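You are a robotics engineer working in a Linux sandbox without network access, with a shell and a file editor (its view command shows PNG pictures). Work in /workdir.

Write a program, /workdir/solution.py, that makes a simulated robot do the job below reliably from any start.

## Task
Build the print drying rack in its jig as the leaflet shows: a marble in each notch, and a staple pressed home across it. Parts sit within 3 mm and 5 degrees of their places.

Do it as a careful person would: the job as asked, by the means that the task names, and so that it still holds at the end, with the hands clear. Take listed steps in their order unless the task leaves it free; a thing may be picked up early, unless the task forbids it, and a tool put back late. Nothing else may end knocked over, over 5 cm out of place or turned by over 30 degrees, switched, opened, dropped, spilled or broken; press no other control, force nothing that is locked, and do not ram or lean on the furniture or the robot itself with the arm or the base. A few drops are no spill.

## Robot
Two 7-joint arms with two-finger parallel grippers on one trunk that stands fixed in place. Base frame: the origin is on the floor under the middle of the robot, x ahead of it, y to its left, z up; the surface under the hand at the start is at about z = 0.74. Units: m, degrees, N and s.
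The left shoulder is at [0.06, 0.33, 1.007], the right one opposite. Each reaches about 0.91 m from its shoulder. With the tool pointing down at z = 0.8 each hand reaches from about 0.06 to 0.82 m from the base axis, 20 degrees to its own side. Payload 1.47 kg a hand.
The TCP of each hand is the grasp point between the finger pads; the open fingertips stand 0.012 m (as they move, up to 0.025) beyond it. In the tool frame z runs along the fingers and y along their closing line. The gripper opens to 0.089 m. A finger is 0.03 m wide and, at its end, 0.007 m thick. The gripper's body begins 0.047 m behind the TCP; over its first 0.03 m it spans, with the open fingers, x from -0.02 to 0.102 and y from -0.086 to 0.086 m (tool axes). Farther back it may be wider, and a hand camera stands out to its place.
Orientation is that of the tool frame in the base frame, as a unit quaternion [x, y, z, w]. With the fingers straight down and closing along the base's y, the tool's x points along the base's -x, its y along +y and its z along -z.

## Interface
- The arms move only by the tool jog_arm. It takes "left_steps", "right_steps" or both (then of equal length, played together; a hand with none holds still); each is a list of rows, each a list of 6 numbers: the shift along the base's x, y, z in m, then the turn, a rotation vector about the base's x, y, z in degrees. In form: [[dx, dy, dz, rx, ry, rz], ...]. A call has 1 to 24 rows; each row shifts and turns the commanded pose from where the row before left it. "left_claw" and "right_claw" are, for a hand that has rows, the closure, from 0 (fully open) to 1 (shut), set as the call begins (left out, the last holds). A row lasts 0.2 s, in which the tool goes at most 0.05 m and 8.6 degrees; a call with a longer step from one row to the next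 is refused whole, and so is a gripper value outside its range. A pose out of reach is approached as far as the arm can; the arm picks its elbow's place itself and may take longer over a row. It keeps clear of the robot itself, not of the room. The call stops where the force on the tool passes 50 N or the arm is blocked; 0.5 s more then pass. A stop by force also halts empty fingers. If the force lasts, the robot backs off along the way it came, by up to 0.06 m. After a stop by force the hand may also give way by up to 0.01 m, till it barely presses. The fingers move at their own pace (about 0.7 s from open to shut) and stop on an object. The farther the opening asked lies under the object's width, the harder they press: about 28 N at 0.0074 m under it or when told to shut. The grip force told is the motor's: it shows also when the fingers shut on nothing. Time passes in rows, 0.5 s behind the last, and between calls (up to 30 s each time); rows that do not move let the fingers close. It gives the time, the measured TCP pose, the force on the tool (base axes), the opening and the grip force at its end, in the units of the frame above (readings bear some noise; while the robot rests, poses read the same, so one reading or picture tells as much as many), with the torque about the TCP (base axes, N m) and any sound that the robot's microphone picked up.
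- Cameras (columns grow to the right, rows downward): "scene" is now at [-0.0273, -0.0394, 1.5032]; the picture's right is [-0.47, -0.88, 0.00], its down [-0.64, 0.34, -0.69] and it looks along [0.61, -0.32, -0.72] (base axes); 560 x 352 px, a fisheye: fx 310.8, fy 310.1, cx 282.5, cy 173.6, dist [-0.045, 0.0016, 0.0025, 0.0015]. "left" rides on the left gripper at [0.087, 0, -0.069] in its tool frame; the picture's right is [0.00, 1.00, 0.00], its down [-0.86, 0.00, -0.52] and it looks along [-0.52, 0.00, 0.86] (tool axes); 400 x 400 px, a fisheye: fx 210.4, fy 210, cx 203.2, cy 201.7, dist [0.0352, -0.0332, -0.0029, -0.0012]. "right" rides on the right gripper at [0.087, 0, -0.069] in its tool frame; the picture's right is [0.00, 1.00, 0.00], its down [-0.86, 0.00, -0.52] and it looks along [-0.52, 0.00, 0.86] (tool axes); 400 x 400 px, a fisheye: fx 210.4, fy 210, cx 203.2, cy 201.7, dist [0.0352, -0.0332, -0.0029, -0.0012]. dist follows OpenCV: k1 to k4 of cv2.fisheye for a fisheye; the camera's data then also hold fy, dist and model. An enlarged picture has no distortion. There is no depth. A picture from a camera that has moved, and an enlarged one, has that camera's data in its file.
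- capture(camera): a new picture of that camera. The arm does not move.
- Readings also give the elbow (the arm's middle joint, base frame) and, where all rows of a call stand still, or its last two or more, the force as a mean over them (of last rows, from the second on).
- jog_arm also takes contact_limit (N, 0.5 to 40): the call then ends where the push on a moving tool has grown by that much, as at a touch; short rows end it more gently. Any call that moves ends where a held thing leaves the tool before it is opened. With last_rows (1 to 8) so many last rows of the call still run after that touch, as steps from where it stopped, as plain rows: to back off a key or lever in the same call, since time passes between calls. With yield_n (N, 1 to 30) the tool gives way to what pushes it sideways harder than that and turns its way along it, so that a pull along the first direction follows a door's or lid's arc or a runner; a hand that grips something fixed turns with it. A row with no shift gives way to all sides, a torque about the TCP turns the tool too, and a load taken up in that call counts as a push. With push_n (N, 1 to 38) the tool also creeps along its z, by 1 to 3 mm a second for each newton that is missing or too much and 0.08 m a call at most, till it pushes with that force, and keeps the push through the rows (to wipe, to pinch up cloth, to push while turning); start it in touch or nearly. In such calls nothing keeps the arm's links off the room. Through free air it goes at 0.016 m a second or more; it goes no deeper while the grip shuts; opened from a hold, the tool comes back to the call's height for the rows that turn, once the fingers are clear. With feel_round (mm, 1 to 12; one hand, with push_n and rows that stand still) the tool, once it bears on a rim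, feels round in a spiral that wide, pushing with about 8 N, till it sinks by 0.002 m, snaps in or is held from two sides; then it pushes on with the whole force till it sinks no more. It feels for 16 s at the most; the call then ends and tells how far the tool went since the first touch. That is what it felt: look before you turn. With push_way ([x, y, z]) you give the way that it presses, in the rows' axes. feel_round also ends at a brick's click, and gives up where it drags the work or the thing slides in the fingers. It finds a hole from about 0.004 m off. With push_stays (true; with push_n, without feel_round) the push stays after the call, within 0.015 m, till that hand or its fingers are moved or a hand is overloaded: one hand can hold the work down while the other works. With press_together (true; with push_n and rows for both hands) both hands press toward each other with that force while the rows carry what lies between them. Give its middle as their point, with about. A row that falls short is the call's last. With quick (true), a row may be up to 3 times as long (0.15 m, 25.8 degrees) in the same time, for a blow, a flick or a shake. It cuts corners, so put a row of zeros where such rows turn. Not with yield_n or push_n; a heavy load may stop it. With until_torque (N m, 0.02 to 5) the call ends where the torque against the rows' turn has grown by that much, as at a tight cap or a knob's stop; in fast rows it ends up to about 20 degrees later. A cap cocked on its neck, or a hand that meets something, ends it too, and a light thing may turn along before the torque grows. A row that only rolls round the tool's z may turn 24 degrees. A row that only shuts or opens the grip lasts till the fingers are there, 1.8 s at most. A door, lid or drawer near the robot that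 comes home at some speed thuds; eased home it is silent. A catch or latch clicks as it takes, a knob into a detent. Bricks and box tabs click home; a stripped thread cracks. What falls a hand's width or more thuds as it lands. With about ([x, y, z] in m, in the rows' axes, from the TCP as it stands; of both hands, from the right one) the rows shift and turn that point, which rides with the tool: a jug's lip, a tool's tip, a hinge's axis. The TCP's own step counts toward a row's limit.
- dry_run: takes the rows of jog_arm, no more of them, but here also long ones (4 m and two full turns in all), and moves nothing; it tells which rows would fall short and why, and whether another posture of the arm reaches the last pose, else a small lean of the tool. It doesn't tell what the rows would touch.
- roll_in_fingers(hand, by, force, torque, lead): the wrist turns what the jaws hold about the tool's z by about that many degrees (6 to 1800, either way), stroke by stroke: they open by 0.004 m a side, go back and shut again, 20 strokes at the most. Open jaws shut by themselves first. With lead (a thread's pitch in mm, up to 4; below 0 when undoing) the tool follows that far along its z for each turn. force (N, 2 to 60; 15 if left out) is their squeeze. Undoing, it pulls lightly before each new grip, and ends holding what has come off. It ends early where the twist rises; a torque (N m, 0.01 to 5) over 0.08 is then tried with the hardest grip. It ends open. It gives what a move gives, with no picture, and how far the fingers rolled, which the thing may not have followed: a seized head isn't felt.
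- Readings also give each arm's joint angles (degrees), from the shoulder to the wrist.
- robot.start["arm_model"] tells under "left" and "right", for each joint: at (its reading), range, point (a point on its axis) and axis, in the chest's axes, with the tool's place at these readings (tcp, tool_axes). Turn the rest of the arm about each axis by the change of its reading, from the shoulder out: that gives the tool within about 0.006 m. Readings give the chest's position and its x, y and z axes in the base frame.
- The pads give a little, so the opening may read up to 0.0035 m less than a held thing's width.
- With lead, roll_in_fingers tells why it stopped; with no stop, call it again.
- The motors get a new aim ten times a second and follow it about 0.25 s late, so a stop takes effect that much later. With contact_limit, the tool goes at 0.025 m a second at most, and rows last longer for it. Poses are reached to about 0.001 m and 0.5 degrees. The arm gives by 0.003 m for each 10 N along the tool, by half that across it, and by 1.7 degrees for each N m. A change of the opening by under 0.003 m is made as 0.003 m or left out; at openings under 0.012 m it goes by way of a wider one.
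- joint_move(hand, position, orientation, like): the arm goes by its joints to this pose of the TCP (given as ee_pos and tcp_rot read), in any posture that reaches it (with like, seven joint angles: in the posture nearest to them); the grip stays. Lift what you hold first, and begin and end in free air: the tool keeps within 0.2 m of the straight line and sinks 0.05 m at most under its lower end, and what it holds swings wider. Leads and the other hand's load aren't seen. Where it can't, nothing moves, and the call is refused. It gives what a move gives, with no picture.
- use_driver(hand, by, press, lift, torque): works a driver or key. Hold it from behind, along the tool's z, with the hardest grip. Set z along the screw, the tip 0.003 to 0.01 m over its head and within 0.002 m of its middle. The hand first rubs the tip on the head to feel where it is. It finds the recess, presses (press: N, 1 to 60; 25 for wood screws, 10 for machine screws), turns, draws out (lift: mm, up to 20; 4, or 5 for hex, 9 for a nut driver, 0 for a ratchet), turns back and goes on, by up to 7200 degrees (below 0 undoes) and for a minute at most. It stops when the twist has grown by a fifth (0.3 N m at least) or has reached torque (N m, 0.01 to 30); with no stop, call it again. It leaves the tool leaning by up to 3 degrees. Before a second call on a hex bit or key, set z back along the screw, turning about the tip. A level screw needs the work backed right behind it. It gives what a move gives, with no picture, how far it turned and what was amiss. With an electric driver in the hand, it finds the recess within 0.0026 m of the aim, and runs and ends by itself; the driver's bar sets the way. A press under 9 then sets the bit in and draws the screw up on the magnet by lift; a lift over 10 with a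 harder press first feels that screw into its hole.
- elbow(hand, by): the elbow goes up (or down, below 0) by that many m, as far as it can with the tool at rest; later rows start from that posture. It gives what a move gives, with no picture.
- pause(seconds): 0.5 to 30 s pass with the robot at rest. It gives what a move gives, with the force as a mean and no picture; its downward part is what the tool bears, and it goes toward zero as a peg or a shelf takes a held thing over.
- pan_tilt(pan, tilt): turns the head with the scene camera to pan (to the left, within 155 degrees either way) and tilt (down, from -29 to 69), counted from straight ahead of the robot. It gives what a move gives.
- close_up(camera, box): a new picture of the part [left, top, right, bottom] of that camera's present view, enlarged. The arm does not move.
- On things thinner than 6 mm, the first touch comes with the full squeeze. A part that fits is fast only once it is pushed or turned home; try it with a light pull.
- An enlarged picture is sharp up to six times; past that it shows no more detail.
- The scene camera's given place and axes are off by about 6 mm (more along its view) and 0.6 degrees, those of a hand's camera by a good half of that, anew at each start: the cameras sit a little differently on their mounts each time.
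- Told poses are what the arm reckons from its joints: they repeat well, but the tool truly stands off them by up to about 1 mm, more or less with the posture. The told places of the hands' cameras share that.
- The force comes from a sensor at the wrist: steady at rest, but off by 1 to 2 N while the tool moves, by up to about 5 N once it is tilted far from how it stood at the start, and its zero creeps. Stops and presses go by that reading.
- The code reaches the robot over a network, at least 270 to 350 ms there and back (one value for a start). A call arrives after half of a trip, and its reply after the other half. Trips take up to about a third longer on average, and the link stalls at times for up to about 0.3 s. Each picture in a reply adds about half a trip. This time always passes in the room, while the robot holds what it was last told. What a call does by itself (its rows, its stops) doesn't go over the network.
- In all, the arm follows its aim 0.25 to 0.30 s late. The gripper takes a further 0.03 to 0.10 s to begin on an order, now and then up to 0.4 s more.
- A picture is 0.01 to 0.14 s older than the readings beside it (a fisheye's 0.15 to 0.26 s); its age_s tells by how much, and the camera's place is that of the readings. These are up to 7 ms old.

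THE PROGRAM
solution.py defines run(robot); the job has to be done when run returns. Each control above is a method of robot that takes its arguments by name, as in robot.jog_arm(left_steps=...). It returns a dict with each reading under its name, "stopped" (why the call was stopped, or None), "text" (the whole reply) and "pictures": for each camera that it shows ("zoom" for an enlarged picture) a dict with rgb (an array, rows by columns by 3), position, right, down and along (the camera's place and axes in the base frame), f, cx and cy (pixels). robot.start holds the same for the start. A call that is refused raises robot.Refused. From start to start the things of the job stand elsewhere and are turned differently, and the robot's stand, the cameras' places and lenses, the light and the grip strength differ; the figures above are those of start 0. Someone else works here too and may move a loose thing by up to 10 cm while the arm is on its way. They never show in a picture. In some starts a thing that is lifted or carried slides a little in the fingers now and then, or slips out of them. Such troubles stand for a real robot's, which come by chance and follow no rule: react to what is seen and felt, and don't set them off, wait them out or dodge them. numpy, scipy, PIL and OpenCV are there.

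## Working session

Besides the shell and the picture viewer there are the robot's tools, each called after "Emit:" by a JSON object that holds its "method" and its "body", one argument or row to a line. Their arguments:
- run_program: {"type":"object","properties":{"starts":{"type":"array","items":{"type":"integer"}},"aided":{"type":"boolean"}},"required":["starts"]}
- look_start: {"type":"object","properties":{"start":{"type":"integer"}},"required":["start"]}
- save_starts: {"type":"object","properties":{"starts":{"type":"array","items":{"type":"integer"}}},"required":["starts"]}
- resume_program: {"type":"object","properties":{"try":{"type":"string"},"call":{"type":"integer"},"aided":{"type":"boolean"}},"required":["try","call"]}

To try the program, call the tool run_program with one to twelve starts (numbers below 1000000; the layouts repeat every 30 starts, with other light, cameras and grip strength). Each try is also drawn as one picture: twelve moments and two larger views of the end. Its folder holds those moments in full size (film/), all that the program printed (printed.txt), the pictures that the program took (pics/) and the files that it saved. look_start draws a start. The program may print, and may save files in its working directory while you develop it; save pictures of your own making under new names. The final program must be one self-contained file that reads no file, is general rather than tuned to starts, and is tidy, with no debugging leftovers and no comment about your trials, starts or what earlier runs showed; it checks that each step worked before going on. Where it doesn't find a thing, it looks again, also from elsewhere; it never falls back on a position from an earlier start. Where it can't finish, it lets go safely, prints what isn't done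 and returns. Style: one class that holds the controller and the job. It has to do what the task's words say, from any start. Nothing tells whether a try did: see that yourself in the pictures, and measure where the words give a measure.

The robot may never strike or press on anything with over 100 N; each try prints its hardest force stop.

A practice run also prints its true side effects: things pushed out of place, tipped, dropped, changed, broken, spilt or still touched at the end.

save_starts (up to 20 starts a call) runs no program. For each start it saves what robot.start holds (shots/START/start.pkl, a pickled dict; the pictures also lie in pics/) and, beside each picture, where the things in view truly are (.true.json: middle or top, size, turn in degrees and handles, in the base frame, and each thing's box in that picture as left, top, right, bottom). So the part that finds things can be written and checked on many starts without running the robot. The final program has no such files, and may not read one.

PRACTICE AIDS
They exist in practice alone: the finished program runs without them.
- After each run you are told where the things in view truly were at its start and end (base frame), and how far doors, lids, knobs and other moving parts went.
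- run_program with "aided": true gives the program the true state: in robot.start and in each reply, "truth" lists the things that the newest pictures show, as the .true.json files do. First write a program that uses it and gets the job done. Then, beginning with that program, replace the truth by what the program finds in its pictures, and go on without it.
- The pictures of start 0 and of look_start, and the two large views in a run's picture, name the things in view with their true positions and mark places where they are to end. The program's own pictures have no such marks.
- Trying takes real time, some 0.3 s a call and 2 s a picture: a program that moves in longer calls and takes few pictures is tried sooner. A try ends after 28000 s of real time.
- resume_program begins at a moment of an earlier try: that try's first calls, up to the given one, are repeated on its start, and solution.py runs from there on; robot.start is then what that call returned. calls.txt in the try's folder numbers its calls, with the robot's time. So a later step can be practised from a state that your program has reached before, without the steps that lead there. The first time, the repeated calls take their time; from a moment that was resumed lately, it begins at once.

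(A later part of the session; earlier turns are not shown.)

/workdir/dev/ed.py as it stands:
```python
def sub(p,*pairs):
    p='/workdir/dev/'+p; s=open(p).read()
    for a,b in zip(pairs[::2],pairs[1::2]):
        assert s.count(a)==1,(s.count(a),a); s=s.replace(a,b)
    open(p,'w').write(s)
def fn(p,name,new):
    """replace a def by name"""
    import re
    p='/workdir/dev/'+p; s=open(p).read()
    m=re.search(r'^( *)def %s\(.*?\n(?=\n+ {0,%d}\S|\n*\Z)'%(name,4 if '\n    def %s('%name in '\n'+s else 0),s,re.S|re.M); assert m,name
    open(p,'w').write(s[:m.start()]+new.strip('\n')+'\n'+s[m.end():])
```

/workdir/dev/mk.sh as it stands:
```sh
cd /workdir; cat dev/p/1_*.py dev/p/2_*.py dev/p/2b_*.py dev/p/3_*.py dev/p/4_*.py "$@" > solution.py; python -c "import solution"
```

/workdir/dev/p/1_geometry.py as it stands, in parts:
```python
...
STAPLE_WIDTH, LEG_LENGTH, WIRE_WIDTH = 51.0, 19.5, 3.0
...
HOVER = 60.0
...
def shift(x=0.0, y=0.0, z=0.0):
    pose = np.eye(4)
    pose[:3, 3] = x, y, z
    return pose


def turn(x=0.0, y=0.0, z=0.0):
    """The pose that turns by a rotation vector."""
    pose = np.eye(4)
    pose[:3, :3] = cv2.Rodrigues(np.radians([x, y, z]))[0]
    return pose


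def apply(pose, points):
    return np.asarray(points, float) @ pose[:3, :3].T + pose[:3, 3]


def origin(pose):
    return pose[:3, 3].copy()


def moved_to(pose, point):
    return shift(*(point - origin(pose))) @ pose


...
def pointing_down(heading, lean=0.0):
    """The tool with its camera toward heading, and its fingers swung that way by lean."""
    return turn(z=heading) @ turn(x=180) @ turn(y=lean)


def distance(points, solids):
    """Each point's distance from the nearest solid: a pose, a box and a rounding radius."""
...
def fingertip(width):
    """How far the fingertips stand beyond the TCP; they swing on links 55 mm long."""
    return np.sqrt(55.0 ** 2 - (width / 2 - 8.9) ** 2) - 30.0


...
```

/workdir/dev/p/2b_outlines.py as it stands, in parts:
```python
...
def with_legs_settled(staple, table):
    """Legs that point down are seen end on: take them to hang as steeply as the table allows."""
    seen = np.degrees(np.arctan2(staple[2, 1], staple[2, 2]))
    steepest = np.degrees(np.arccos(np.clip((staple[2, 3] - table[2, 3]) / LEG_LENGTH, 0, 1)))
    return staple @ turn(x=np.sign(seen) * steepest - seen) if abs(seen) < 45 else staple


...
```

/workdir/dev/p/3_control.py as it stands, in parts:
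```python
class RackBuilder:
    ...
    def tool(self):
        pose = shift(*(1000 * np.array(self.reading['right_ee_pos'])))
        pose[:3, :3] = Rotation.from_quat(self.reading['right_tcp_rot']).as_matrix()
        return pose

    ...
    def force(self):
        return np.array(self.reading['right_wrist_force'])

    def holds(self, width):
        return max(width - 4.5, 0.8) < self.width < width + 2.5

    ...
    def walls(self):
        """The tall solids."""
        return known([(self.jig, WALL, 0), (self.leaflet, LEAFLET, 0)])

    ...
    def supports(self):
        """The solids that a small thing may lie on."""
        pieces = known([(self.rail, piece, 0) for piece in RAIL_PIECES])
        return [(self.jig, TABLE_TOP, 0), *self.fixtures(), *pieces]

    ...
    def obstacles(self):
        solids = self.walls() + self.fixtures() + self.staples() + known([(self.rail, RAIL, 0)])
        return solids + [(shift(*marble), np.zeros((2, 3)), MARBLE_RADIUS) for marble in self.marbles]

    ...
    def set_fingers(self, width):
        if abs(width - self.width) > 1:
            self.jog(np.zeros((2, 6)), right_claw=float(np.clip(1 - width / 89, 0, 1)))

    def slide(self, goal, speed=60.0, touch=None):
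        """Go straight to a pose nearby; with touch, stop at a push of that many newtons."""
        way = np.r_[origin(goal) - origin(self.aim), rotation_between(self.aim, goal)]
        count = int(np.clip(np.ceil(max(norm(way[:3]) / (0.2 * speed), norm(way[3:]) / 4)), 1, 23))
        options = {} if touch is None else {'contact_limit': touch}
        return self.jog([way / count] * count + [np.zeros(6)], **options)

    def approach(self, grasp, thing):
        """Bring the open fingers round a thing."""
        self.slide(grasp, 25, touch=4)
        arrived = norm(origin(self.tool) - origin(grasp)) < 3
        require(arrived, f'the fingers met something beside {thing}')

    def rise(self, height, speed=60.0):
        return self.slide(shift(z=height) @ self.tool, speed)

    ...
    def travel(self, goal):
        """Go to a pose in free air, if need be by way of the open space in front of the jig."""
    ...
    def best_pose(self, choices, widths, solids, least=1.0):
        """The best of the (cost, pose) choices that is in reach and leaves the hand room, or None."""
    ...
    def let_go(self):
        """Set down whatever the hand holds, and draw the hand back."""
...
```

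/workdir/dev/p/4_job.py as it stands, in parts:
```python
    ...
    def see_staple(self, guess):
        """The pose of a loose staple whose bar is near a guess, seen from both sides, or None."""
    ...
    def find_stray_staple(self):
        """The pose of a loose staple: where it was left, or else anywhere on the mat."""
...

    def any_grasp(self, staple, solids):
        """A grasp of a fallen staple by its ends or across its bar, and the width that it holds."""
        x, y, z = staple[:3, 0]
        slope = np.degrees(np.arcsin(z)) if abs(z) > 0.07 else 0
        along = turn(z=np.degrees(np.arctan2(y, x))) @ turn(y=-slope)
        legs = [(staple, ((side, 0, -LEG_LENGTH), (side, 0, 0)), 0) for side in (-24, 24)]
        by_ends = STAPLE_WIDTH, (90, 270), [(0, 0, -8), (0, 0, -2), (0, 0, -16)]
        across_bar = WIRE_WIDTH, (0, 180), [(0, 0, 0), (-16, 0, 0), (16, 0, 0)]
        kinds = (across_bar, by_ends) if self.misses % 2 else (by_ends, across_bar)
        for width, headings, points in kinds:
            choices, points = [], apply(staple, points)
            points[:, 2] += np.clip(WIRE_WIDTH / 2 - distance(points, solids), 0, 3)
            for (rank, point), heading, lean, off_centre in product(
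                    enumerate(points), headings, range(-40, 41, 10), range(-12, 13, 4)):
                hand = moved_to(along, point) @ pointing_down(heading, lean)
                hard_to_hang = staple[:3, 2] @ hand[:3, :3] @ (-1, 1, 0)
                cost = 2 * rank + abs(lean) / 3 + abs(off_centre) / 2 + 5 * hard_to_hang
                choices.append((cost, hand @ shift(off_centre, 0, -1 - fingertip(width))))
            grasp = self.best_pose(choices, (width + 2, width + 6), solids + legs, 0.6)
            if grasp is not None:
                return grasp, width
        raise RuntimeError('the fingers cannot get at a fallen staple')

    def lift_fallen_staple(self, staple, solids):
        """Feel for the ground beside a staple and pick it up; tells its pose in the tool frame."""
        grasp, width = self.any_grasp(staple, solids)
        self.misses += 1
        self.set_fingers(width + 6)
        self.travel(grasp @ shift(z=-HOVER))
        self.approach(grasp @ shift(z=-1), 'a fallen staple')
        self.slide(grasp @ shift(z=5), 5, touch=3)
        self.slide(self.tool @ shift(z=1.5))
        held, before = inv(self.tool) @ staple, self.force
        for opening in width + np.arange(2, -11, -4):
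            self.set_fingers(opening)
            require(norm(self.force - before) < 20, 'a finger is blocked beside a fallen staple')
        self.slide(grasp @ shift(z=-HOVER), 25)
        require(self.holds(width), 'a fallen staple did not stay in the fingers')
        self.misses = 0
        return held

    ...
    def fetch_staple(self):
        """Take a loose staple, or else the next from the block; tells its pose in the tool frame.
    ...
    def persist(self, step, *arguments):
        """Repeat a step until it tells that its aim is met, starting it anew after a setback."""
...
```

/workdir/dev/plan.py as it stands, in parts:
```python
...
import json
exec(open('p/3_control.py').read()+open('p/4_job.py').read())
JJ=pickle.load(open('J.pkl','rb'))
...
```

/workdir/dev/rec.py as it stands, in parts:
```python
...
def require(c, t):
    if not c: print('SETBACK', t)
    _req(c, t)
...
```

```bash
cd /workdir/dev; cat > /tmp/e.py <<'E'
import sys,re; sys.path.insert(0,'/workdir/dev')
from ed import *
P='p/4_job.py'
fn(P,'any_grasp','''
    def fallen_grasps(self, staple, solids):
        """Grasps of a fallen staple, the surest first, each with the width that it holds.

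        The fingertips reach past the wire where it stands free, and else come down beside it.
        """
        x, y, z = staple[:3, 0]
        slope = np.degrees(np.arcsin(z)) if abs(z) > 0.07 else 0
        along = turn(z=np.degrees(np.arctan2(y, x))) @ turn(y=-slope)
        legs = [(staple, ((side, 0, -LEG_LENGTH), (side, 0, 0)), 0) for side in (-24, 24)]
        by_ends = STAPLE_WIDTH, (90, 270), [(0, 0, -8), (0, 0, -2), (0, 0, -16)]
        across_bar = WIRE_WIDTH, (0, 180), [(0, 0, 0), (-16, 0, 0), (16, 0, 0)]
        for depth, (width, headings, points) in product((3, -1), (by_ends, across_bar)):
            choices, points = [], apply(staple, points)
            points[:, 2] += np.clip(WIRE_WIDTH / 2 - distance(points, solids), 0, 3)
            for (rank, point), heading, lean, off_centre in product(
                    enumerate(points), headings, range(-40, 41, 10), range(-12, 13, 4)):
                hand = moved_to(along, point) @ pointing_down(heading, lean)
                hard_to_hang = staple[:3, 2] @ hand[:3, :3] @ (-1, 1, 0)
                cost = 2 * rank + abs(lean) / 3 + abs(off_centre) / 2 + 5 * hard_to_hang
                choices.append((cost, hand @ shift(off_centre, 0, depth - fingertip(width))))
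            grasp = self.best_pose(choices, (width + 2, width + 6), solids + legs, 0.6)
            if grasp is not None:
                yield grasp, width
''')
sub(P,'''        grasp, width = self.any_grasp(staple, solids)
''','''        grasps = list(self.fallen_grasps(staple, solids))
        require(grasps, 'the fingers cannot get at a fallen staple')
        grasp, width = grasps[self.misses % len(grasps)]
''')
sub('p/2b_outlines.py','''    return staple @ turn(x=np.sign(seen) * steepest - seen) if abs(seen) < 45 else staple
''','''    hangs = abs(seen) < 45 and abs(staple[2, 0]) < 0.2
    return staple @ turn(x=np.sign(seen) * steepest - seen) if hangs else staple
''')
E
python /tmp/e.py
cat > e14.py <<'E'


class Aided(RackBuilder):
    """pinch lab: flat staple on the open mat, variants of preload and squeeze"""
    def build(s):
        for st in (s.park_left_hand,s.find_jig,s.measure_station,s.seat_rail): s.persist(st)
        rng=np.random.default_rng(int(abs(s.jig[0,3])*1000))
        spots=[(x,y) for x in range(-120,121,20) for y in (-130,-150)]
        x0,y0=max(spots,key=lambda p:min(norm(m-apply(s.jig,(*p,10))) for m in s.marbles)-abs(p[0])/5)
        s.fetch_staple(); rest=s.jig@shift(x0,y0,16)
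        s.travel(s.jig@shift(x0,y0,60)@pointing_down(270,20)); s.slide(shift(z=-18)@s.tool); s.set_fingers(62); s.rise(40)
        for i in range(22):
            s.robot.log[:]=s.robot.log[-1:]
            try:
                st=s.see_staple(rest)
                if st is None: st=s.find_stray_staple()
                rest=moved_to(turn(z=np.degrees(np.arctan2(st[1,0],st[0,0]))),origin(st)*(1,1,0)+(0,0,756))
                G=list(s.fallen_grasps(st,s.walls()+s.supports()+s.obstacles())); grasp,width=G[i%len(G)]
                pre=rng.choice([1,2.5,4,5.5]) if width<10 else rng.choice([0,1.5,3]); lean=rng.choice([0,0,0,12]); steps=[(2,-2,-6),(-6,),(2,-2,-6,-10)][rng.integers(3)]
                if lean and width>10:
                    e=np.sign(apply(inv(grasp),origin(st))[0]-apply(inv(grasp@shift()),apply(st,(0,0,-8)))[0]); grasp=grasp@shift(6*e,0,fingertip(51))@turn(y=-e*lean)@shift(-15*e,0,-fingertip(51))
                else: lean=0
                s.set_fingers(width+6); s.travel(grasp@shift(z=-HOVER)); s.approach(grasp@shift(z=-1),'x'); s.slide(grasp@shift(z=5),5,touch=3)
                s.slide(s.tool@shift(z=pre)); f0=s.force[2]; n=len(s.robot.calls); W=[]
                for o in steps: s.set_fingers(width+o); W.append(round(s.width,1))
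                f1=s.force[2]; g=s.reading['right_grip_force']; s.slide(grasp@shift(z=-30),25); ok=s.holds(width)
                if ok: s.slide(grasp@shift(z=-HOVER)); s.travel(moved_to(s.tool,apply(s.jig,(x0,y0,90))))
                print('PINCH',int(width),'pre',pre,'lean',lean,len(steps),'F',f0,f1,W,g,ok,s.holds(width),[c['state']['stopped'].split('limit at ')[1][:4] for c in s.robot.calls[n:] if 'limit at' in (c['state'].get('stopped') or '')])
                if ok: rest=moved_to(rest,apply(s.jig,(x0,y0,16)))
            except RuntimeError as e: print('PINCH fail',e)
            s.let_go()
E
bash mk.sh dev/e14.py dev/rec.py
```

```text
(no output)
```

Emit:
{"method": "run_program", "body": {
  "starts": [350,303,339,352],
  "aided": true
}}

```text
start 350: the program ran to its end; ended at 997 s after 420 calls; force stops 3, the hardest at 124 N; side effects: none; picture: runs/041_start350/film.png
truly, at the start (base frame, m): notched rail middle [0.547, -0.254, 0.753], turned -90.0 degrees; blue marble middle [0.495, -0.415, 0.75], turned 178.0 degrees; blue marble middle [0.439, -0.192, 0.75], turned 146.0 degrees; blue marble middle [0.697, -0.522, 0.75], turned -47.0 degrees; white sample box right front ear middle [0.528, 0.137, 0.741], turned to -0.0 degrees (shut 90.0, open 0.0); blue bundle middle [0.615, 0.055, 0.748], turned 0.0 degrees; white sample box right side middle [0.615, 0.137, 0.741], turned to 0.0 degrees (shut 90.0, open 0.0); white sample box inner wall middle [0.468, 0.29, 0.741], turned to -0.0 degrees (shut 90.0, open 0.0); white sample box wall top middle [0.497, 0.29, 0.741], turned to -0.0 degrees (shut 90.0, open 0.0); white sample box front wall middle [0.527, 0.29, 0.741], turned to -0.0 degrees (shut 90.0, open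 0.0)
truly, at the end (base frame, m): notched rail middle [0.635, -0.255, 0.762], turned -90.0 degrees; blue marble middle [0.495, -0.415, 0.75], turned 178.0 degrees; blue marble middle [0.439, -0.192, 0.75], turned 146.0 degrees; blue marble middle [0.697, -0.522, 0.75], turned -47.0 degrees; wire staple middle [0.502, -0.296, 0.742], turned -86.0 degrees; white sample box inner wall middle [0.468, 0.29, 0.741], turned to -0.0 degrees (shut 90.0, open 0.0); white sample box wall top middle [0.497, 0.29, 0.741], turned to -0.0 degrees (shut 90.0, open 0.0); white sample box front wall middle [0.527, 0.29, 0.741], turned to -0.0 degrees (shut 90.0, open 0.0); white sample box right front ear middle [0.528, 0.137, 0.741], turned to -0.0 degrees (shut 90.0, open 0.0); blue bundle middle [0.615, 0.055, 0.748], turned 0.0 degrees; white sample box left front ear middle [0.528, 0.443, 0.741], turned to -0.0 degrees (shut 90.0, open 0.0); drying rack leaflet middle [0.886, -0.211, 0.873], turned -103.0 degrees; white sample box middle [0.615, 0.29, 0.741], turned -90.0 degrees; white sample box right side middle [0.615, 0.137, 0.741], turned to 0.0 degrees (shut 90.0, open 0.0); white sample box left side middle [0.615, 0.443, 0.741], turned to 0.0 degrees (shut 90.0, open 0.0)
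truly, parts that move: white sample box right front ear turns from 90 (shut) to 0 (open) degrees: -0 at the start, -0 to -0 on the way, -0 at the end; white sample box right side turns from 90 (shut) to 0 (open) degrees: 0 at the start, 0 to 0 on the way, 0 at the end; white sample box inner wall turns from 90 (shut) to 0 (open) degrees: -0 at the start, -0 to -0 on the way, -0 at the end; white sample box wall top turns from 90 (shut) to 0 (open) degrees: -0 at the start, -0 to -0 on the way, -0 at the end; white sample box front wall turns from 90 (shut) to 0 (open) degrees: -0 at the start, -0 to -0 on the way, -0 at the end; white sample box left front ear turns from 90 (shut) to 0 (open) degrees: -0 at the start, -0 to -0 on the way, -0 at the end; white sample box left side turns from 90 (shut) to 0 (open) degrees: 0 at the start, 0 to 0 on the way, 0 at the end; white sample box right back ear turns from 90 (shut) to 0 (open) degrees: 0 at the start, 0 to 0 on the way, 0 at the end
420;996.4

start 303: the program ran to its end; ended at 1013 s after 422 calls; force stops 5, the hardest at 75 N; side effects: none; picture: runs/041_start303/film.png
truly, at the start (base frame, m): notched rail middle [0.44, -0.233, 0.753], turned -87.0 degrees; blue marble middle [0.668, -0.122, 0.75], turned -127.0 degrees; blue marble middle [0.515, -0.157, 0.75], turned 145.0 degrees; blue marble middle [0.671, -0.273, 0.75], turned 39.0 degrees; wire staple middle [0.5, -0.005, 0.757], turned -90.0 degrees; wire staple middle [0.545, -0.005, 0.757], turned -90.0 degrees; wire staple middle [0.59, -0.005, 0.757], turned -90.0 degrees; blue bundle middle [0.565, 0.105, 0.748], turned 0.0 degrees; white sample box right front ear middle [0.478, 0.187, 0.741], turned to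 -0.0 degrees (shut 90.0, open 0.0); white sample box right side middle [0.565, 0.187, 0.741], turned to 0.0 degrees (shut 90.0, open 0.0); white sample box right back ear middle [0.653, 0.187, 0.741], turned to 0.0 degrees (shut 90.0, open 0.0); white sample box wall top middle [0.447, 0.34, 0.741], turned to -0.0 degrees (shut 90.0, open 0.0); white sample box front wall middle [0.477, 0.34, 0.741], turned to -0.0 degrees (shut 90.0, open 0.0); white sample box inner wall middle [0.418, 0.34, 0.741], turned to -0.0 degrees (shut 90.0, open 0.0); white sample box middle [0.565, 0.34, 0.741], turned -90.0 degrees; white sample box right lid wing middle [0.74, 0.199, 0.741], turned to 0.0 degrees (shut 90.0, open 0.0)
truly, at the end (base frame, m): notched rail middle [0.585, -0.205, 0.762], turned -90.0 degrees; blue marble middle [0.668, -0.122, 0.75], turned -127.0 degrees; blue marble middle [0.515, -0.157, 0.75], turned 145.0 degrees; blue marble middle [0.671, -0.273, 0.75], turned 39.0 degrees; wire staple middle [0.44, -0.325, 0.742], turned -85.0 degrees; wire staple middle [0.545, -0.005, 0.757], turned -90.0 degrees; wire staple middle [0.59, -0.005, 0.757], turned -90.0 degrees; white sample box inner wall middle [0.418, 0.34, 0.741], turned to -0.0 degrees (shut 90.0, open 0.0); white sample box wall top middle [0.447, 0.34, 0.741], turned to -0.0 degrees (shut 90.0, open 0.0); white sample box front wall middle [0.477, 0.34, 0.741], turned to -0.0 degrees (shut 90.0, open 0.0); white sample box right front ear middle [0.478, 0.187, 0.741], turned to -0.0 degrees (shut 90.0, open 0.0); white sample box middle [0.565, 0.34, 0.741], turned -90.0 degrees; white sample box right side middle [0.565, 0.187, 0.741], turned to 0.0 degrees (shut 90.0, open 0.0); blue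 bundle middle [0.565, 0.105, 0.748], turned 0.0 degrees; white sample box left front ear middle [0.478, 0.493, 0.741], turned to -0.0 degrees (shut 90.0, open 0.0); white sample box back wall middle [0.654, 0.34, 0.741], turned to -0.0 degrees (shut 90.0, open 0.0)
truly, parts that move: white sample box right front ear turns from 90 (shut) to 0 (open) degrees: -0 at the start, -0 to -0 on the way, -0 at the end; white sample box right side turns from 90 (shut) to 0 (open) degrees: 0 at the start, 0 to 0 on the way, 0 at the end; white sample box right back ear turns from 90 (shut) to 0 (open) degrees: 0 at the start, 0 to 0 on the way, 0 at the end; white sample box wall top turns from 90 (shut) to 0 (open) degrees: -0 at the start, -0 to -0 on the way, -0 at the end; white sample box front wall turns from 90 (shut) to 0 (open) degrees: -0 at the start, -0 to -0 on the way, -0 at the end; white sample box inner wall turns from 90 (shut) to 0 (open) degrees: -0 at the start, -0 to -0 on the way, -0 at the end; white sample box right lid wing turns from 90 (shut) to 0 (open) degrees: 0 at the start, 0 to 0 on the way, 0 at the end; white sample box left front ear turns from 90 (shut) to 0 (open) degrees: -0 at the start, -0 to -0 on the way, -0 at the end
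422;1013.1

start 339: the program ran to its end; ended at 980 s after 416 calls; force stops 3, the hardest at 224 N; side effects: none; picture: runs/041_start339/film.png
truly, at the start (base frame, m): notched rail middle [0.475, -0.229, 0.753], turned -97.0 degrees; blue marble middle [0.382, -0.252, 0.75], turned -11.0 degrees; blue marble middle [0.4, -0.29, 0.75], turned -118.0 degrees; blue marble middle [0.557, -0.403, 0.764], turned 142.0 degrees; wire staple middle [0.5, -0.005, 0.757], turned -90.0 degrees; wire staple middle [0.545, -0.005, 0.757], turned -90.0 degrees; wire staple middle [0.59, -0.005, 0.757], turned -90.0 degrees; blue bundle middle [0.565, 0.105, 0.748], turned 0.0 degrees; white sample box right side middle [0.565, 0.187, 0.741], turned to 0.0 degrees (shut 90.0, open 0.0); white sample box right front ear middle [0.478, 0.187, 0.741], turned to -0.0 degrees (shut 90.0, open 0.0); white sample box right back ear middle [0.653, 0.187, 0.741], turned to 0.0 degrees (shut 90.0, open 0.0); white sample box right lid wing middle [0.74, 0.199, 0.741], turned to 0.0 degrees (shut 90.0, open 0.0); white sample box middle [0.565, 0.34, 0.741], turned -90.0 degrees; white sample box front wall middle [0.477, 0.34, 0.741], turned to -0.0 degrees (shut 90.0, open 0.0); white sample box wall top middle [0.447, 0.34, 0.741], turned to -0.0 degrees (shut 90.0, open 0.0); white sample box back wall middle [0.654, 0.34, 0.741], turned to -0.0 degrees (shut 90.0, open 0.0)
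truly, at the end (base frame, m): notched rail middle [0.586, -0.204, 0.762], turned -90.0 degrees; blue marble middle [0.382, -0.252, 0.75], turned -11.0 degrees; blue marble middle [0.4, -0.29, 0.75], turned -118.0 degrees; blue marble middle [0.557, -0.403, 0.764], turned 142.0 degrees; wire staple middle [0.457, -0.085, 0.742], turned -91.0 degrees; wire staple middle [0.545, -0.005, 0.757], turned -90.0 degrees; wire staple middle [0.59, -0.005, 0.757], turned -90.0 degrees; blue bundle middle [0.565, 0.105, 0.748], turned 0.0 degrees; white sample box right front ear middle [0.478, 0.187, 0.741], turned to -0.0 degrees (shut 90.0, open 0.0); white sample box right side middle [0.565, 0.187, 0.741], turned to 0.0 degrees (shut 90.0, open 0.0); white sample box inner wall middle [0.418, 0.34, 0.741], turned to -0.0 degrees (shut 90.0, open 0.0); white sample box wall top middle [0.447, 0.34, 0.741], turned to -0.0 degrees (shut 90.0, open 0.0); white sample box front wall middle [0.477, 0.34, 0.741], turned to -0.0 degrees (shut 90.0, open 0.0); white sample box right back ear middle [0.653, 0.187, 0.741], turned to 0.0 degrees (shut 90.0, open 0.0); white sample box middle [0.565, 0.34, 0.741], turned -90.0 degrees; white sample box left front ear middle [0.478, 0.493, 0.741], turned to -0.0 degrees (shut 90.0, open 0.0)
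truly, parts that move: white sample box right side turns from 90 (shut) to 0 (open) degrees: 0 at the start, 0 to 0 on the way, 0 at the end; white sample box right front ear turns from 90 (shut) to 0 (open) degrees: -0 at the start, -0 to -0 on the way, -0 at the end; white sample box right back ear turns from 90 (shut) to 0 (open) degrees: 0 at the start, 0 to 0 on the way, 0 at the end; white sample box right lid wing turns from 90 (shut) to 0 (open) degrees: 0 at the start, 0 to 0 on the way, 0 at the end; white sample box front wall turns from 90 (shut) to 0 (open) degrees: -0 at the start, -0 to -0 on the way, -0 at the end; white sample box wall top turns from 90 (shut) to 0 (open) degrees: -0 at the start, -0 to -0 on the way, -0 at the end; white sample box back wall turns from 90 (shut) to 0 (open) degrees: -0 at the start, -0 to -0 on the way, -0 at the end; white sample box inner wall turns from 90 (shut) to 0 (open) degrees: -0 at the start, -0 to -0 on the way, -0 at the end
416;979.7

start 352: the program ran to its end; ended at 1004 s after 447 calls; force stops 3, the hardest at 198 N; side effects: none; picture: runs/041_start352/film.png
truly, at the start (base frame, m): notched rail middle [0.408, -0.122, 0.753], turned -88.0 degrees; blue marble middle [0.651, -0.354, 0.75], turned -52.0 degrees; blue marble middle [0.486, -0.265, 0.75], turned 161.0 degrees; blue marble middle [0.558, -0.459, 0.764], turned -112.0 degrees; wire staple middle [0.5, -0.055, 0.757], turned -90.0 degrees; wire staple middle [0.545, -0.055, 0.757], turned -90.0 degrees; wire staple middle [0.59, -0.055, 0.757], turned -90.0 degrees; white sample box right front ear middle [0.478, 0.137, 0.741], turned to -0.0 degrees (shut 90.0, open 0.0); blue bundle middle [0.565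, 0.055, 0.748], turned 0.0 degrees; white sample box right side middle [0.565, 0.137, 0.741], turned to 0.0 degrees (shut 90.0, open 0.0); white sample box wall top middle [0.447, 0.29, 0.741], turned to -0.0 degrees (shut 90.0, open 0.0); white sample box right back ear middle [0.653, 0.137, 0.741], turned to 0.0 degrees (shut 90.0, open 0.0); white sample box front wall middle [0.477, 0.29, 0.741], turned to -0.0 degrees (shut 90.0, open 0.0); white sample box inner wall middle [0.418, 0.29, 0.741], turned to -0.0 degrees (shut 90.0, open 0.0); white sample box middle [0.565, 0.29, 0.741], turned -90.0 degrees; white sample box back wall middle [0.653, 0.29, 0.741], turned to -0.0 degrees (shut 90.0, open 0.0)
truly, at the end (base frame, m): notched rail middle [0.585, -0.255, 0.762], turned -90.0 degrees; blue marble middle [0.651, -0.354, 0.75], turned -52.0 degrees; blue marble middle [0.486, -0.265, 0.75], turned 161.0 degrees; blue marble middle [0.558, -0.459, 0.764], turned -112.0 degrees; wire staple middle [0.436, -0.132, 0.742], turned -140.0 degrees; wire staple middle [0.545, -0.055, 0.757], turned -90.0 degrees; wire staple middle [0.59, -0.055, 0.757], turned -90.0 degrees; blue bundle middle [0.565, 0.055, 0.748], turned 0.0 degrees; white sample box right front ear middle [0.478, 0.137, 0.741], turned to -0.0 degrees (shut 90.0, open 0.0); white sample box right side middle [0.565, 0.137, 0.741], turned to 0.0 degrees (shut 90.0, open 0.0); white sample box inner wall middle [0.418, 0.29, 0.741], turned to -0.0 degrees (shut 90.0, open 0.0); white sample box wall top middle [0.447, 0.29, 0.741], turned to -0.0 degrees (shut 90.0, open 0.0); white sample box front wall middle [0.477, 0.29, 0.741], turned to -0.0 degrees (shut 90.0, open 0.0); white sample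 box right back ear middle [0.653, 0.137, 0.741], turned to 0.0 degrees (shut 90.0, open 0.0); white sample box middle [0.565, 0.29, 0.741], turned -90.0 degrees; white sample box left front ear middle [0.478, 0.443, 0.741], turned to -0.0 degrees (shut 90.0, open 0.0)
truly, parts that move: white sample box right front ear turns from 90 (shut) to 0 (open) degrees: -0 at the start, -0 to -0 on the way, -0 at the end; white sample box right side turns from 90 (shut) to 0 (open) degrees: 0 at the start, 0 to 0 on the way, 0 at the end; white sample box wall top turns from 90 (shut) to 0 (open) degrees: -0 at the start, -0 to -0 on the way, -0 at the end; white sample box right back ear turns from 90 (shut) to 0 (open) degrees: 0 at the start, 0 to 0 on the way, 0 at the end; white sample box front wall turns from 90 (shut) to 0 (open) degrees: -0 at the start, -0 to -0 on the way, -0 at the end; white sample box inner wall turns from 90 (shut) to 0 (open) degrees: -0 at the start, -0 to -0 on the way, -0 at the end; white sample box back wall turns from 90 (shut) to 0 (open) degrees: -0 at the start, -0 to -0 on the way, -0 at the end; white sample box left front ear turns from 90 (shut) to 0 (open) degrees: -0 at the start, -0 to -0 on the way, -0 at the end
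447;1003.9
```

```bash
cd /workdir/runs; cp ../dev/solution_033.py ../solution.py; for d in 041_start*; do grep -h PINCH $d/log.txt | sed "s/PINCH //; s/$/ ${d##*start}/"; done | sort
```

```text
3 pre 1.0 lean 0 1 F 2.4 6.1 [0.0] 22.7 False False [] 350
3 pre 1.0 lean 0 1 F 3.1 7.2 [0.0] 21.9 False False [] 339
3 pre 1.0 lean 0 1 F 3.3 6.8 [0.0] 22.1 False False [] 339
3 pre 1.0 lean 0 1 F 3.5 2.2 [0.0] 1.5 False False ['50 N'] 339
3 pre 1.0 lean 0 1 F 3.9 8.3 [0.0] 19.8 False False [] 303
3 pre 1.0 lean 0 1 F 4.4 9.3 [0.0] 14.4 False False [] 303
3 pre 1.0 lean 0 3 F 3.3 8.2 [4.1, 0.0, 0.0] 22.3 False False [] 352
3 pre 1.0 lean 0 3 F 3.7 2.0 [4.0, 0.0, 0.0] 22.5 False False ['224 '] 339
3 pre 1.0 lean 0 3 F 3.7 7.7 [5.2, 0.0, 0.0] 21.7 False False [] 339
3 pre 1.0 lean 0 3 F 4.3 6.2 [0.0, 0.0, 0.0] 21.7 False False ['50 N'] 303
3 pre 1.0 lean 0 4 F 2.8 7.0 [0.0, 0.0, 0.0, 0.0] 21.7 False False [] 352
3 pre 1.0 lean 0 4 F 3.1 0.3 [5.1, 0.0, 0.0, 0.0] 20.0 False False ['198 '] 352
3 pre 1.0 lean 0 4 F 3.9 6.5 [0.0, 0.0, 0.0, 0.0] 21.7 False False ['50 N'] 303
3 pre 2.5 lean 0 1 F 12.2 11.6 [0.0] 12.4 False False [] 303
3 pre 2.5 lean 0 1 F 5.7 10.4 [0.0] 21.9 False False [] 352
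3 pre 2.5 lean 0 1 F 8.2 9.5 [2.9] 24.9 False False [] 303
3 pre 2.5 lean 0 3 F 4.8 4.7 [4.1, 0.0, 0.0] 22.7 False False ['50 N'] 350
3 pre 2.5 lean 0 3 F 5.2 4.4 [3.1, 0.0, 0.0] 23.0 False False ['50 N'] 350
3 pre 2.5 lean 0 3 F 5.4 1.6 [4.0, 0.0, 0.0] 23.2 False False [] 339
3 pre 2.5 lean 0 3 F 7.8 8.3 [0.0, 0.0, 0.0] 22.1 False False [] 350
3 pre 2.5 lean 0 4 F 5.1 -0.1 [4.1, 0.0, 0.0, 0.0] 23.1 False False ['124 '] 350
3 pre 2.5 lean 0 4 F 5.5 9.2 [0.0, 0.0, 0.0, 0.0] 21.9 False False [] 352
3 pre 2.5 lean 0 4 F 5.8 3.2 [5.7, 0.0, 0.0, 0.0] 21.8 False False ['50 N'] 352
3 pre 2.5 lean 0 4 F 5.9 10.2 [0.0, 0.0, 0.0, 0.0] 22.2 False False [] 352
3 pre 4.0 lean 0 1 F 10.4 11.9 [0.0] 16.1 False False [] 350
3 pre 4.0 lean 0 3 F 10.1 9.5 [3.1, 3.1, 3.1] 25.4 False False [] 350
3 pre 4.0 lean 0 3 F 9.9 10.8 [3.2, 3.2, 3.2] 24.3 False False [] 339
3 pre 4.0 lean 0 3 F 9.9 9.3 [3.1, 3.1, 3.1] 24.6 False False [] 350
3 pre 4.0 lean 0 4 F 10.7 10.0 [2.8, 2.8, 2.8, 2.8] 25.2 False False ['50 N'] 339
3 pre 4.0 lean 0 4 F 11.8 11.2 [3.2, 3.2, 3.2, 3.2] 24.9 False False [] 352
3 pre 4.0 lean 0 4 F 11.9 9.6 [3.2, 3.2, 3.2, 3.2] 25.3 False False [] 352
3 pre 4.0 lean 0 4 F 13.0 11.0 [4.1, 2.9, 2.9, 2.9] 25.4 False False ['68 N'] 303
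3 pre 4.0 lean 0 4 F 15.2 14.1 [4.1, 3.1, 3.1, 3.1] 25.2 False False [] 303
3 pre 4.0 lean 0 4 F 8.6 9.0 [5.3, 2.9, 2.9, 2.9] 24.7 False False [] 350
3 pre 5.5 lean 0 1 F 14.0 14.9 [3.2] 20.6 False False ['50 N'] 352
3 pre 5.5 lean 0 1 F 19.2 12.4 [3.1] 14.7 True True [] 303
3 pre 5.5 lean 0 3 F 12.5 11.4 [4.8, 3.1, 2.9] 24.3 False False [] 350
3 pre 5.5 lean 0 3 F 13.3 12.7 [3.2, 3.2, 3.2] 25.3 False False [] 339
3 pre 5.5 lean 0 3 F 22.4 2.9 [4.8, 0.0, 0.0] 21.6 False False ['50 N'] 303
3 pre 5.5 lean 0 4 F 12.9 15.0 [0.0, 0.0, 0.0, 0.0] 22.3 False False [] 339
3 pre 5.5 lean 0 4 F 13.1 12.0 [3.1, 3.1, 3.1, 3.1] 24.7 False False [] 350
3 pre 5.5 lean 0 4 F 14.2 16.2 [0.0, 0.0, 0.0, 0.0] 22.2 False False [] 352
3 pre 5.5 lean 0 4 F 16.1 14.6 [4.1, 3.1, 3.1, 3.1] 24.7 False False [] 303
51 pre 0.0 lean 0 1 F 0.2 2.9 [51.1] 16.8 True True [] 350
51 pre 0.0 lean 0 1 F 0.2 5.9 [51.1] 16.6 True True [] 303
51 pre 0.0 lean 0 1 F 0.3 3.0 [51.2] 21.8 True True [] 339
51 pre 0.0 lean 0 1 F 0.7 3.5 [51.2] 21.8 True True [] 339
51 pre 0.0 lean 0 1 F 1.0 3.4 [51.2] 24.4 True True [] 339
51 pre 0.0 lean 0 1 F 1.1 4.0 [51.2] 21.4 True True [] 339
51 pre 0.0 lean 0 3 F -0.2 2.7 [53.3, 51.1, 51.1] 15.9 True True [] 350
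51 pre 0.0 lean 0 3 F 0.0 3.0 [53.5, 51.1, 51.1] 18.1 True True [] 350
51 pre 0.0 lean 0 3 F 0.6 3.0 [53.2, 51.2, 51.2] 22.2 True True [] 339
51 pre 0.0 lean 0 4 F -0.1 3.8 [53.5, 51.1, 51.1, 51.1] 27.3 True True [] 303
51 pre 0.0 lean 0 4 F 0.2 3.6 [53.2, 51.3, 51.3, 51.3] 27.9 True True [] 352
51 pre 0.0 lean 12 1 F 0.2 2.9 [50.9] 16.4 True True [] 350
51 pre 0.0 lean 12 3 F 0.7 3.1 [53.2, 50.8, 50.8] 18.5 True True [] 339
51 pre 0.0 lean 12 3 F 0.7 3.6 [53.2, 50.8, 50.8] 17.9 True True [] 339
51 pre 0.0 lean 12 4 F -0.4 2.4 [53.3, 50.9, 50.9, 50.9] 27.2 True True [] 350
51 pre 0.0 lean 12 4 F 0.9 3.9 [53.7, 50.8, 50.8, 50.8] 27.7 True True [] 352
51 pre 1.5 lean 0 1 F 2.5 6.8 [51.1] 16.4 True True [] 350
51 pre 1.5 lean 0 1 F 2.5 8.5 [51.3] 26.9 True True [] 352
51 pre 1.5 lean 0 1 F 2.7 7.0 [51.3] 27.2 True True [] 352
51 pre 1.5 lean 0 1 F 2.9 8.3 [51.3] 26.8 True True [] 352
51 pre 1.5 lean 0 1 F 3.0 7.4 [51.3] 26.6 True True [] 352
51 pre 1.5 lean 0 1 F 3.1 10.2 [51.1] 16.1 True True [] 303
51 pre 1.5 lean 0 1 F 3.3 7.5 [51.3] 27.1 True True [] 352
51 pre 1.5 lean 0 1 F 3.6 8.1 [51.2] 26.3 True True [] 339
51 pre 1.5 lean 0 3 F 2.7 6.0 [52.8, 51.1, 51.1] 16.5 False False [] 350
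51 pre 1.5 lean 0 4 F 2.5 6.6 [51.1, 51.1, 51.1, 51.1] 27.5 True True [] 350
51 pre 1.5 lean 0 4 F 3.1 10.1 [52.4, 51.3, 51.3, 51.3] 27.2 True True [] 352
51 pre 1.5 lean 0 4 F 3.5 7.7 [56.0, 51.2, 51.2, 51.2] 27.7 True True [] 339
51 pre 1.5 lean 0 4 F 3.6 8.4 [51.1, 51.1, 51.1, 51.1] 27.7 True True [] 303
51 pre 3.0 lean 0 1 F 7.4 8.9 [51.2] 21.3 True True [] 339
51 pre 3.0 lean 0 1 F 7.7 10.5 [51.2] 24.2 True True [] 339
51 pre 3.0 lean 0 1 F 9.3 11.3 [51.1] 16.4 True True [] 303
51 pre 3.0 lean 0 3 F 10.1 13.1 [52.1, 51.1, 51.1] 17.3 True True [] 303
51 pre 3.0 lean 0 3 F 6.8 10.3 [51.6, 51.2, 51.2] 22.2 True True [] 339
51 pre 3.0 lean 0 3 F 7.6 11.5 [51.3, 51.3, 51.3] 27.2 True True [] 352
51 pre 3.0 lean 0 3 F 8.3 10.2 [51.1, 51.1, 51.1] 17.7 True True [] 303
51 pre 3.0 lean 0 3 F 9.1 14.3 [52.1, 51.1, 51.1] 16.0 True True [] 303
51 pre 3.0 lean 0 3 F 9.8 10.8 [52.1, 51.1, 51.1] 15.3 True True [] 303
51 pre 3.0 lean 0 3 F 9.9 12.0 [51.6, 51.1, 51.1] 17.1 True True [] 303
51 pre 3.0 lean 0 4 F 7.7 8.4 [51.6, 51.1, 51.1, 51.1] 27.8 True True [] 350
51 pre 3.0 lean 0 4 F 8.1 9.9 [51.6, 51.3, 51.3, 51.3] 28.1 True True [] 352
51 pre 3.0 lean 12 1 F 7.6 10.0 [51.1] 16.5 True True [] 350
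51 pre 3.0 lean 12 3 F 8.8 11.2 [51.6, 51.1, 51.1] 16.3 True True [] 303
51 pre 3.0 lean 12 4 F 1.9 11.0 [53.7, 51.3, 51.3, 51.3] 27.2 True True [] 352
51 pre 3.0 lean 12 4 F 7.7 9.5 [50.9, 50.9, 50.9, 50.9] 26.8 True True [] 350
```

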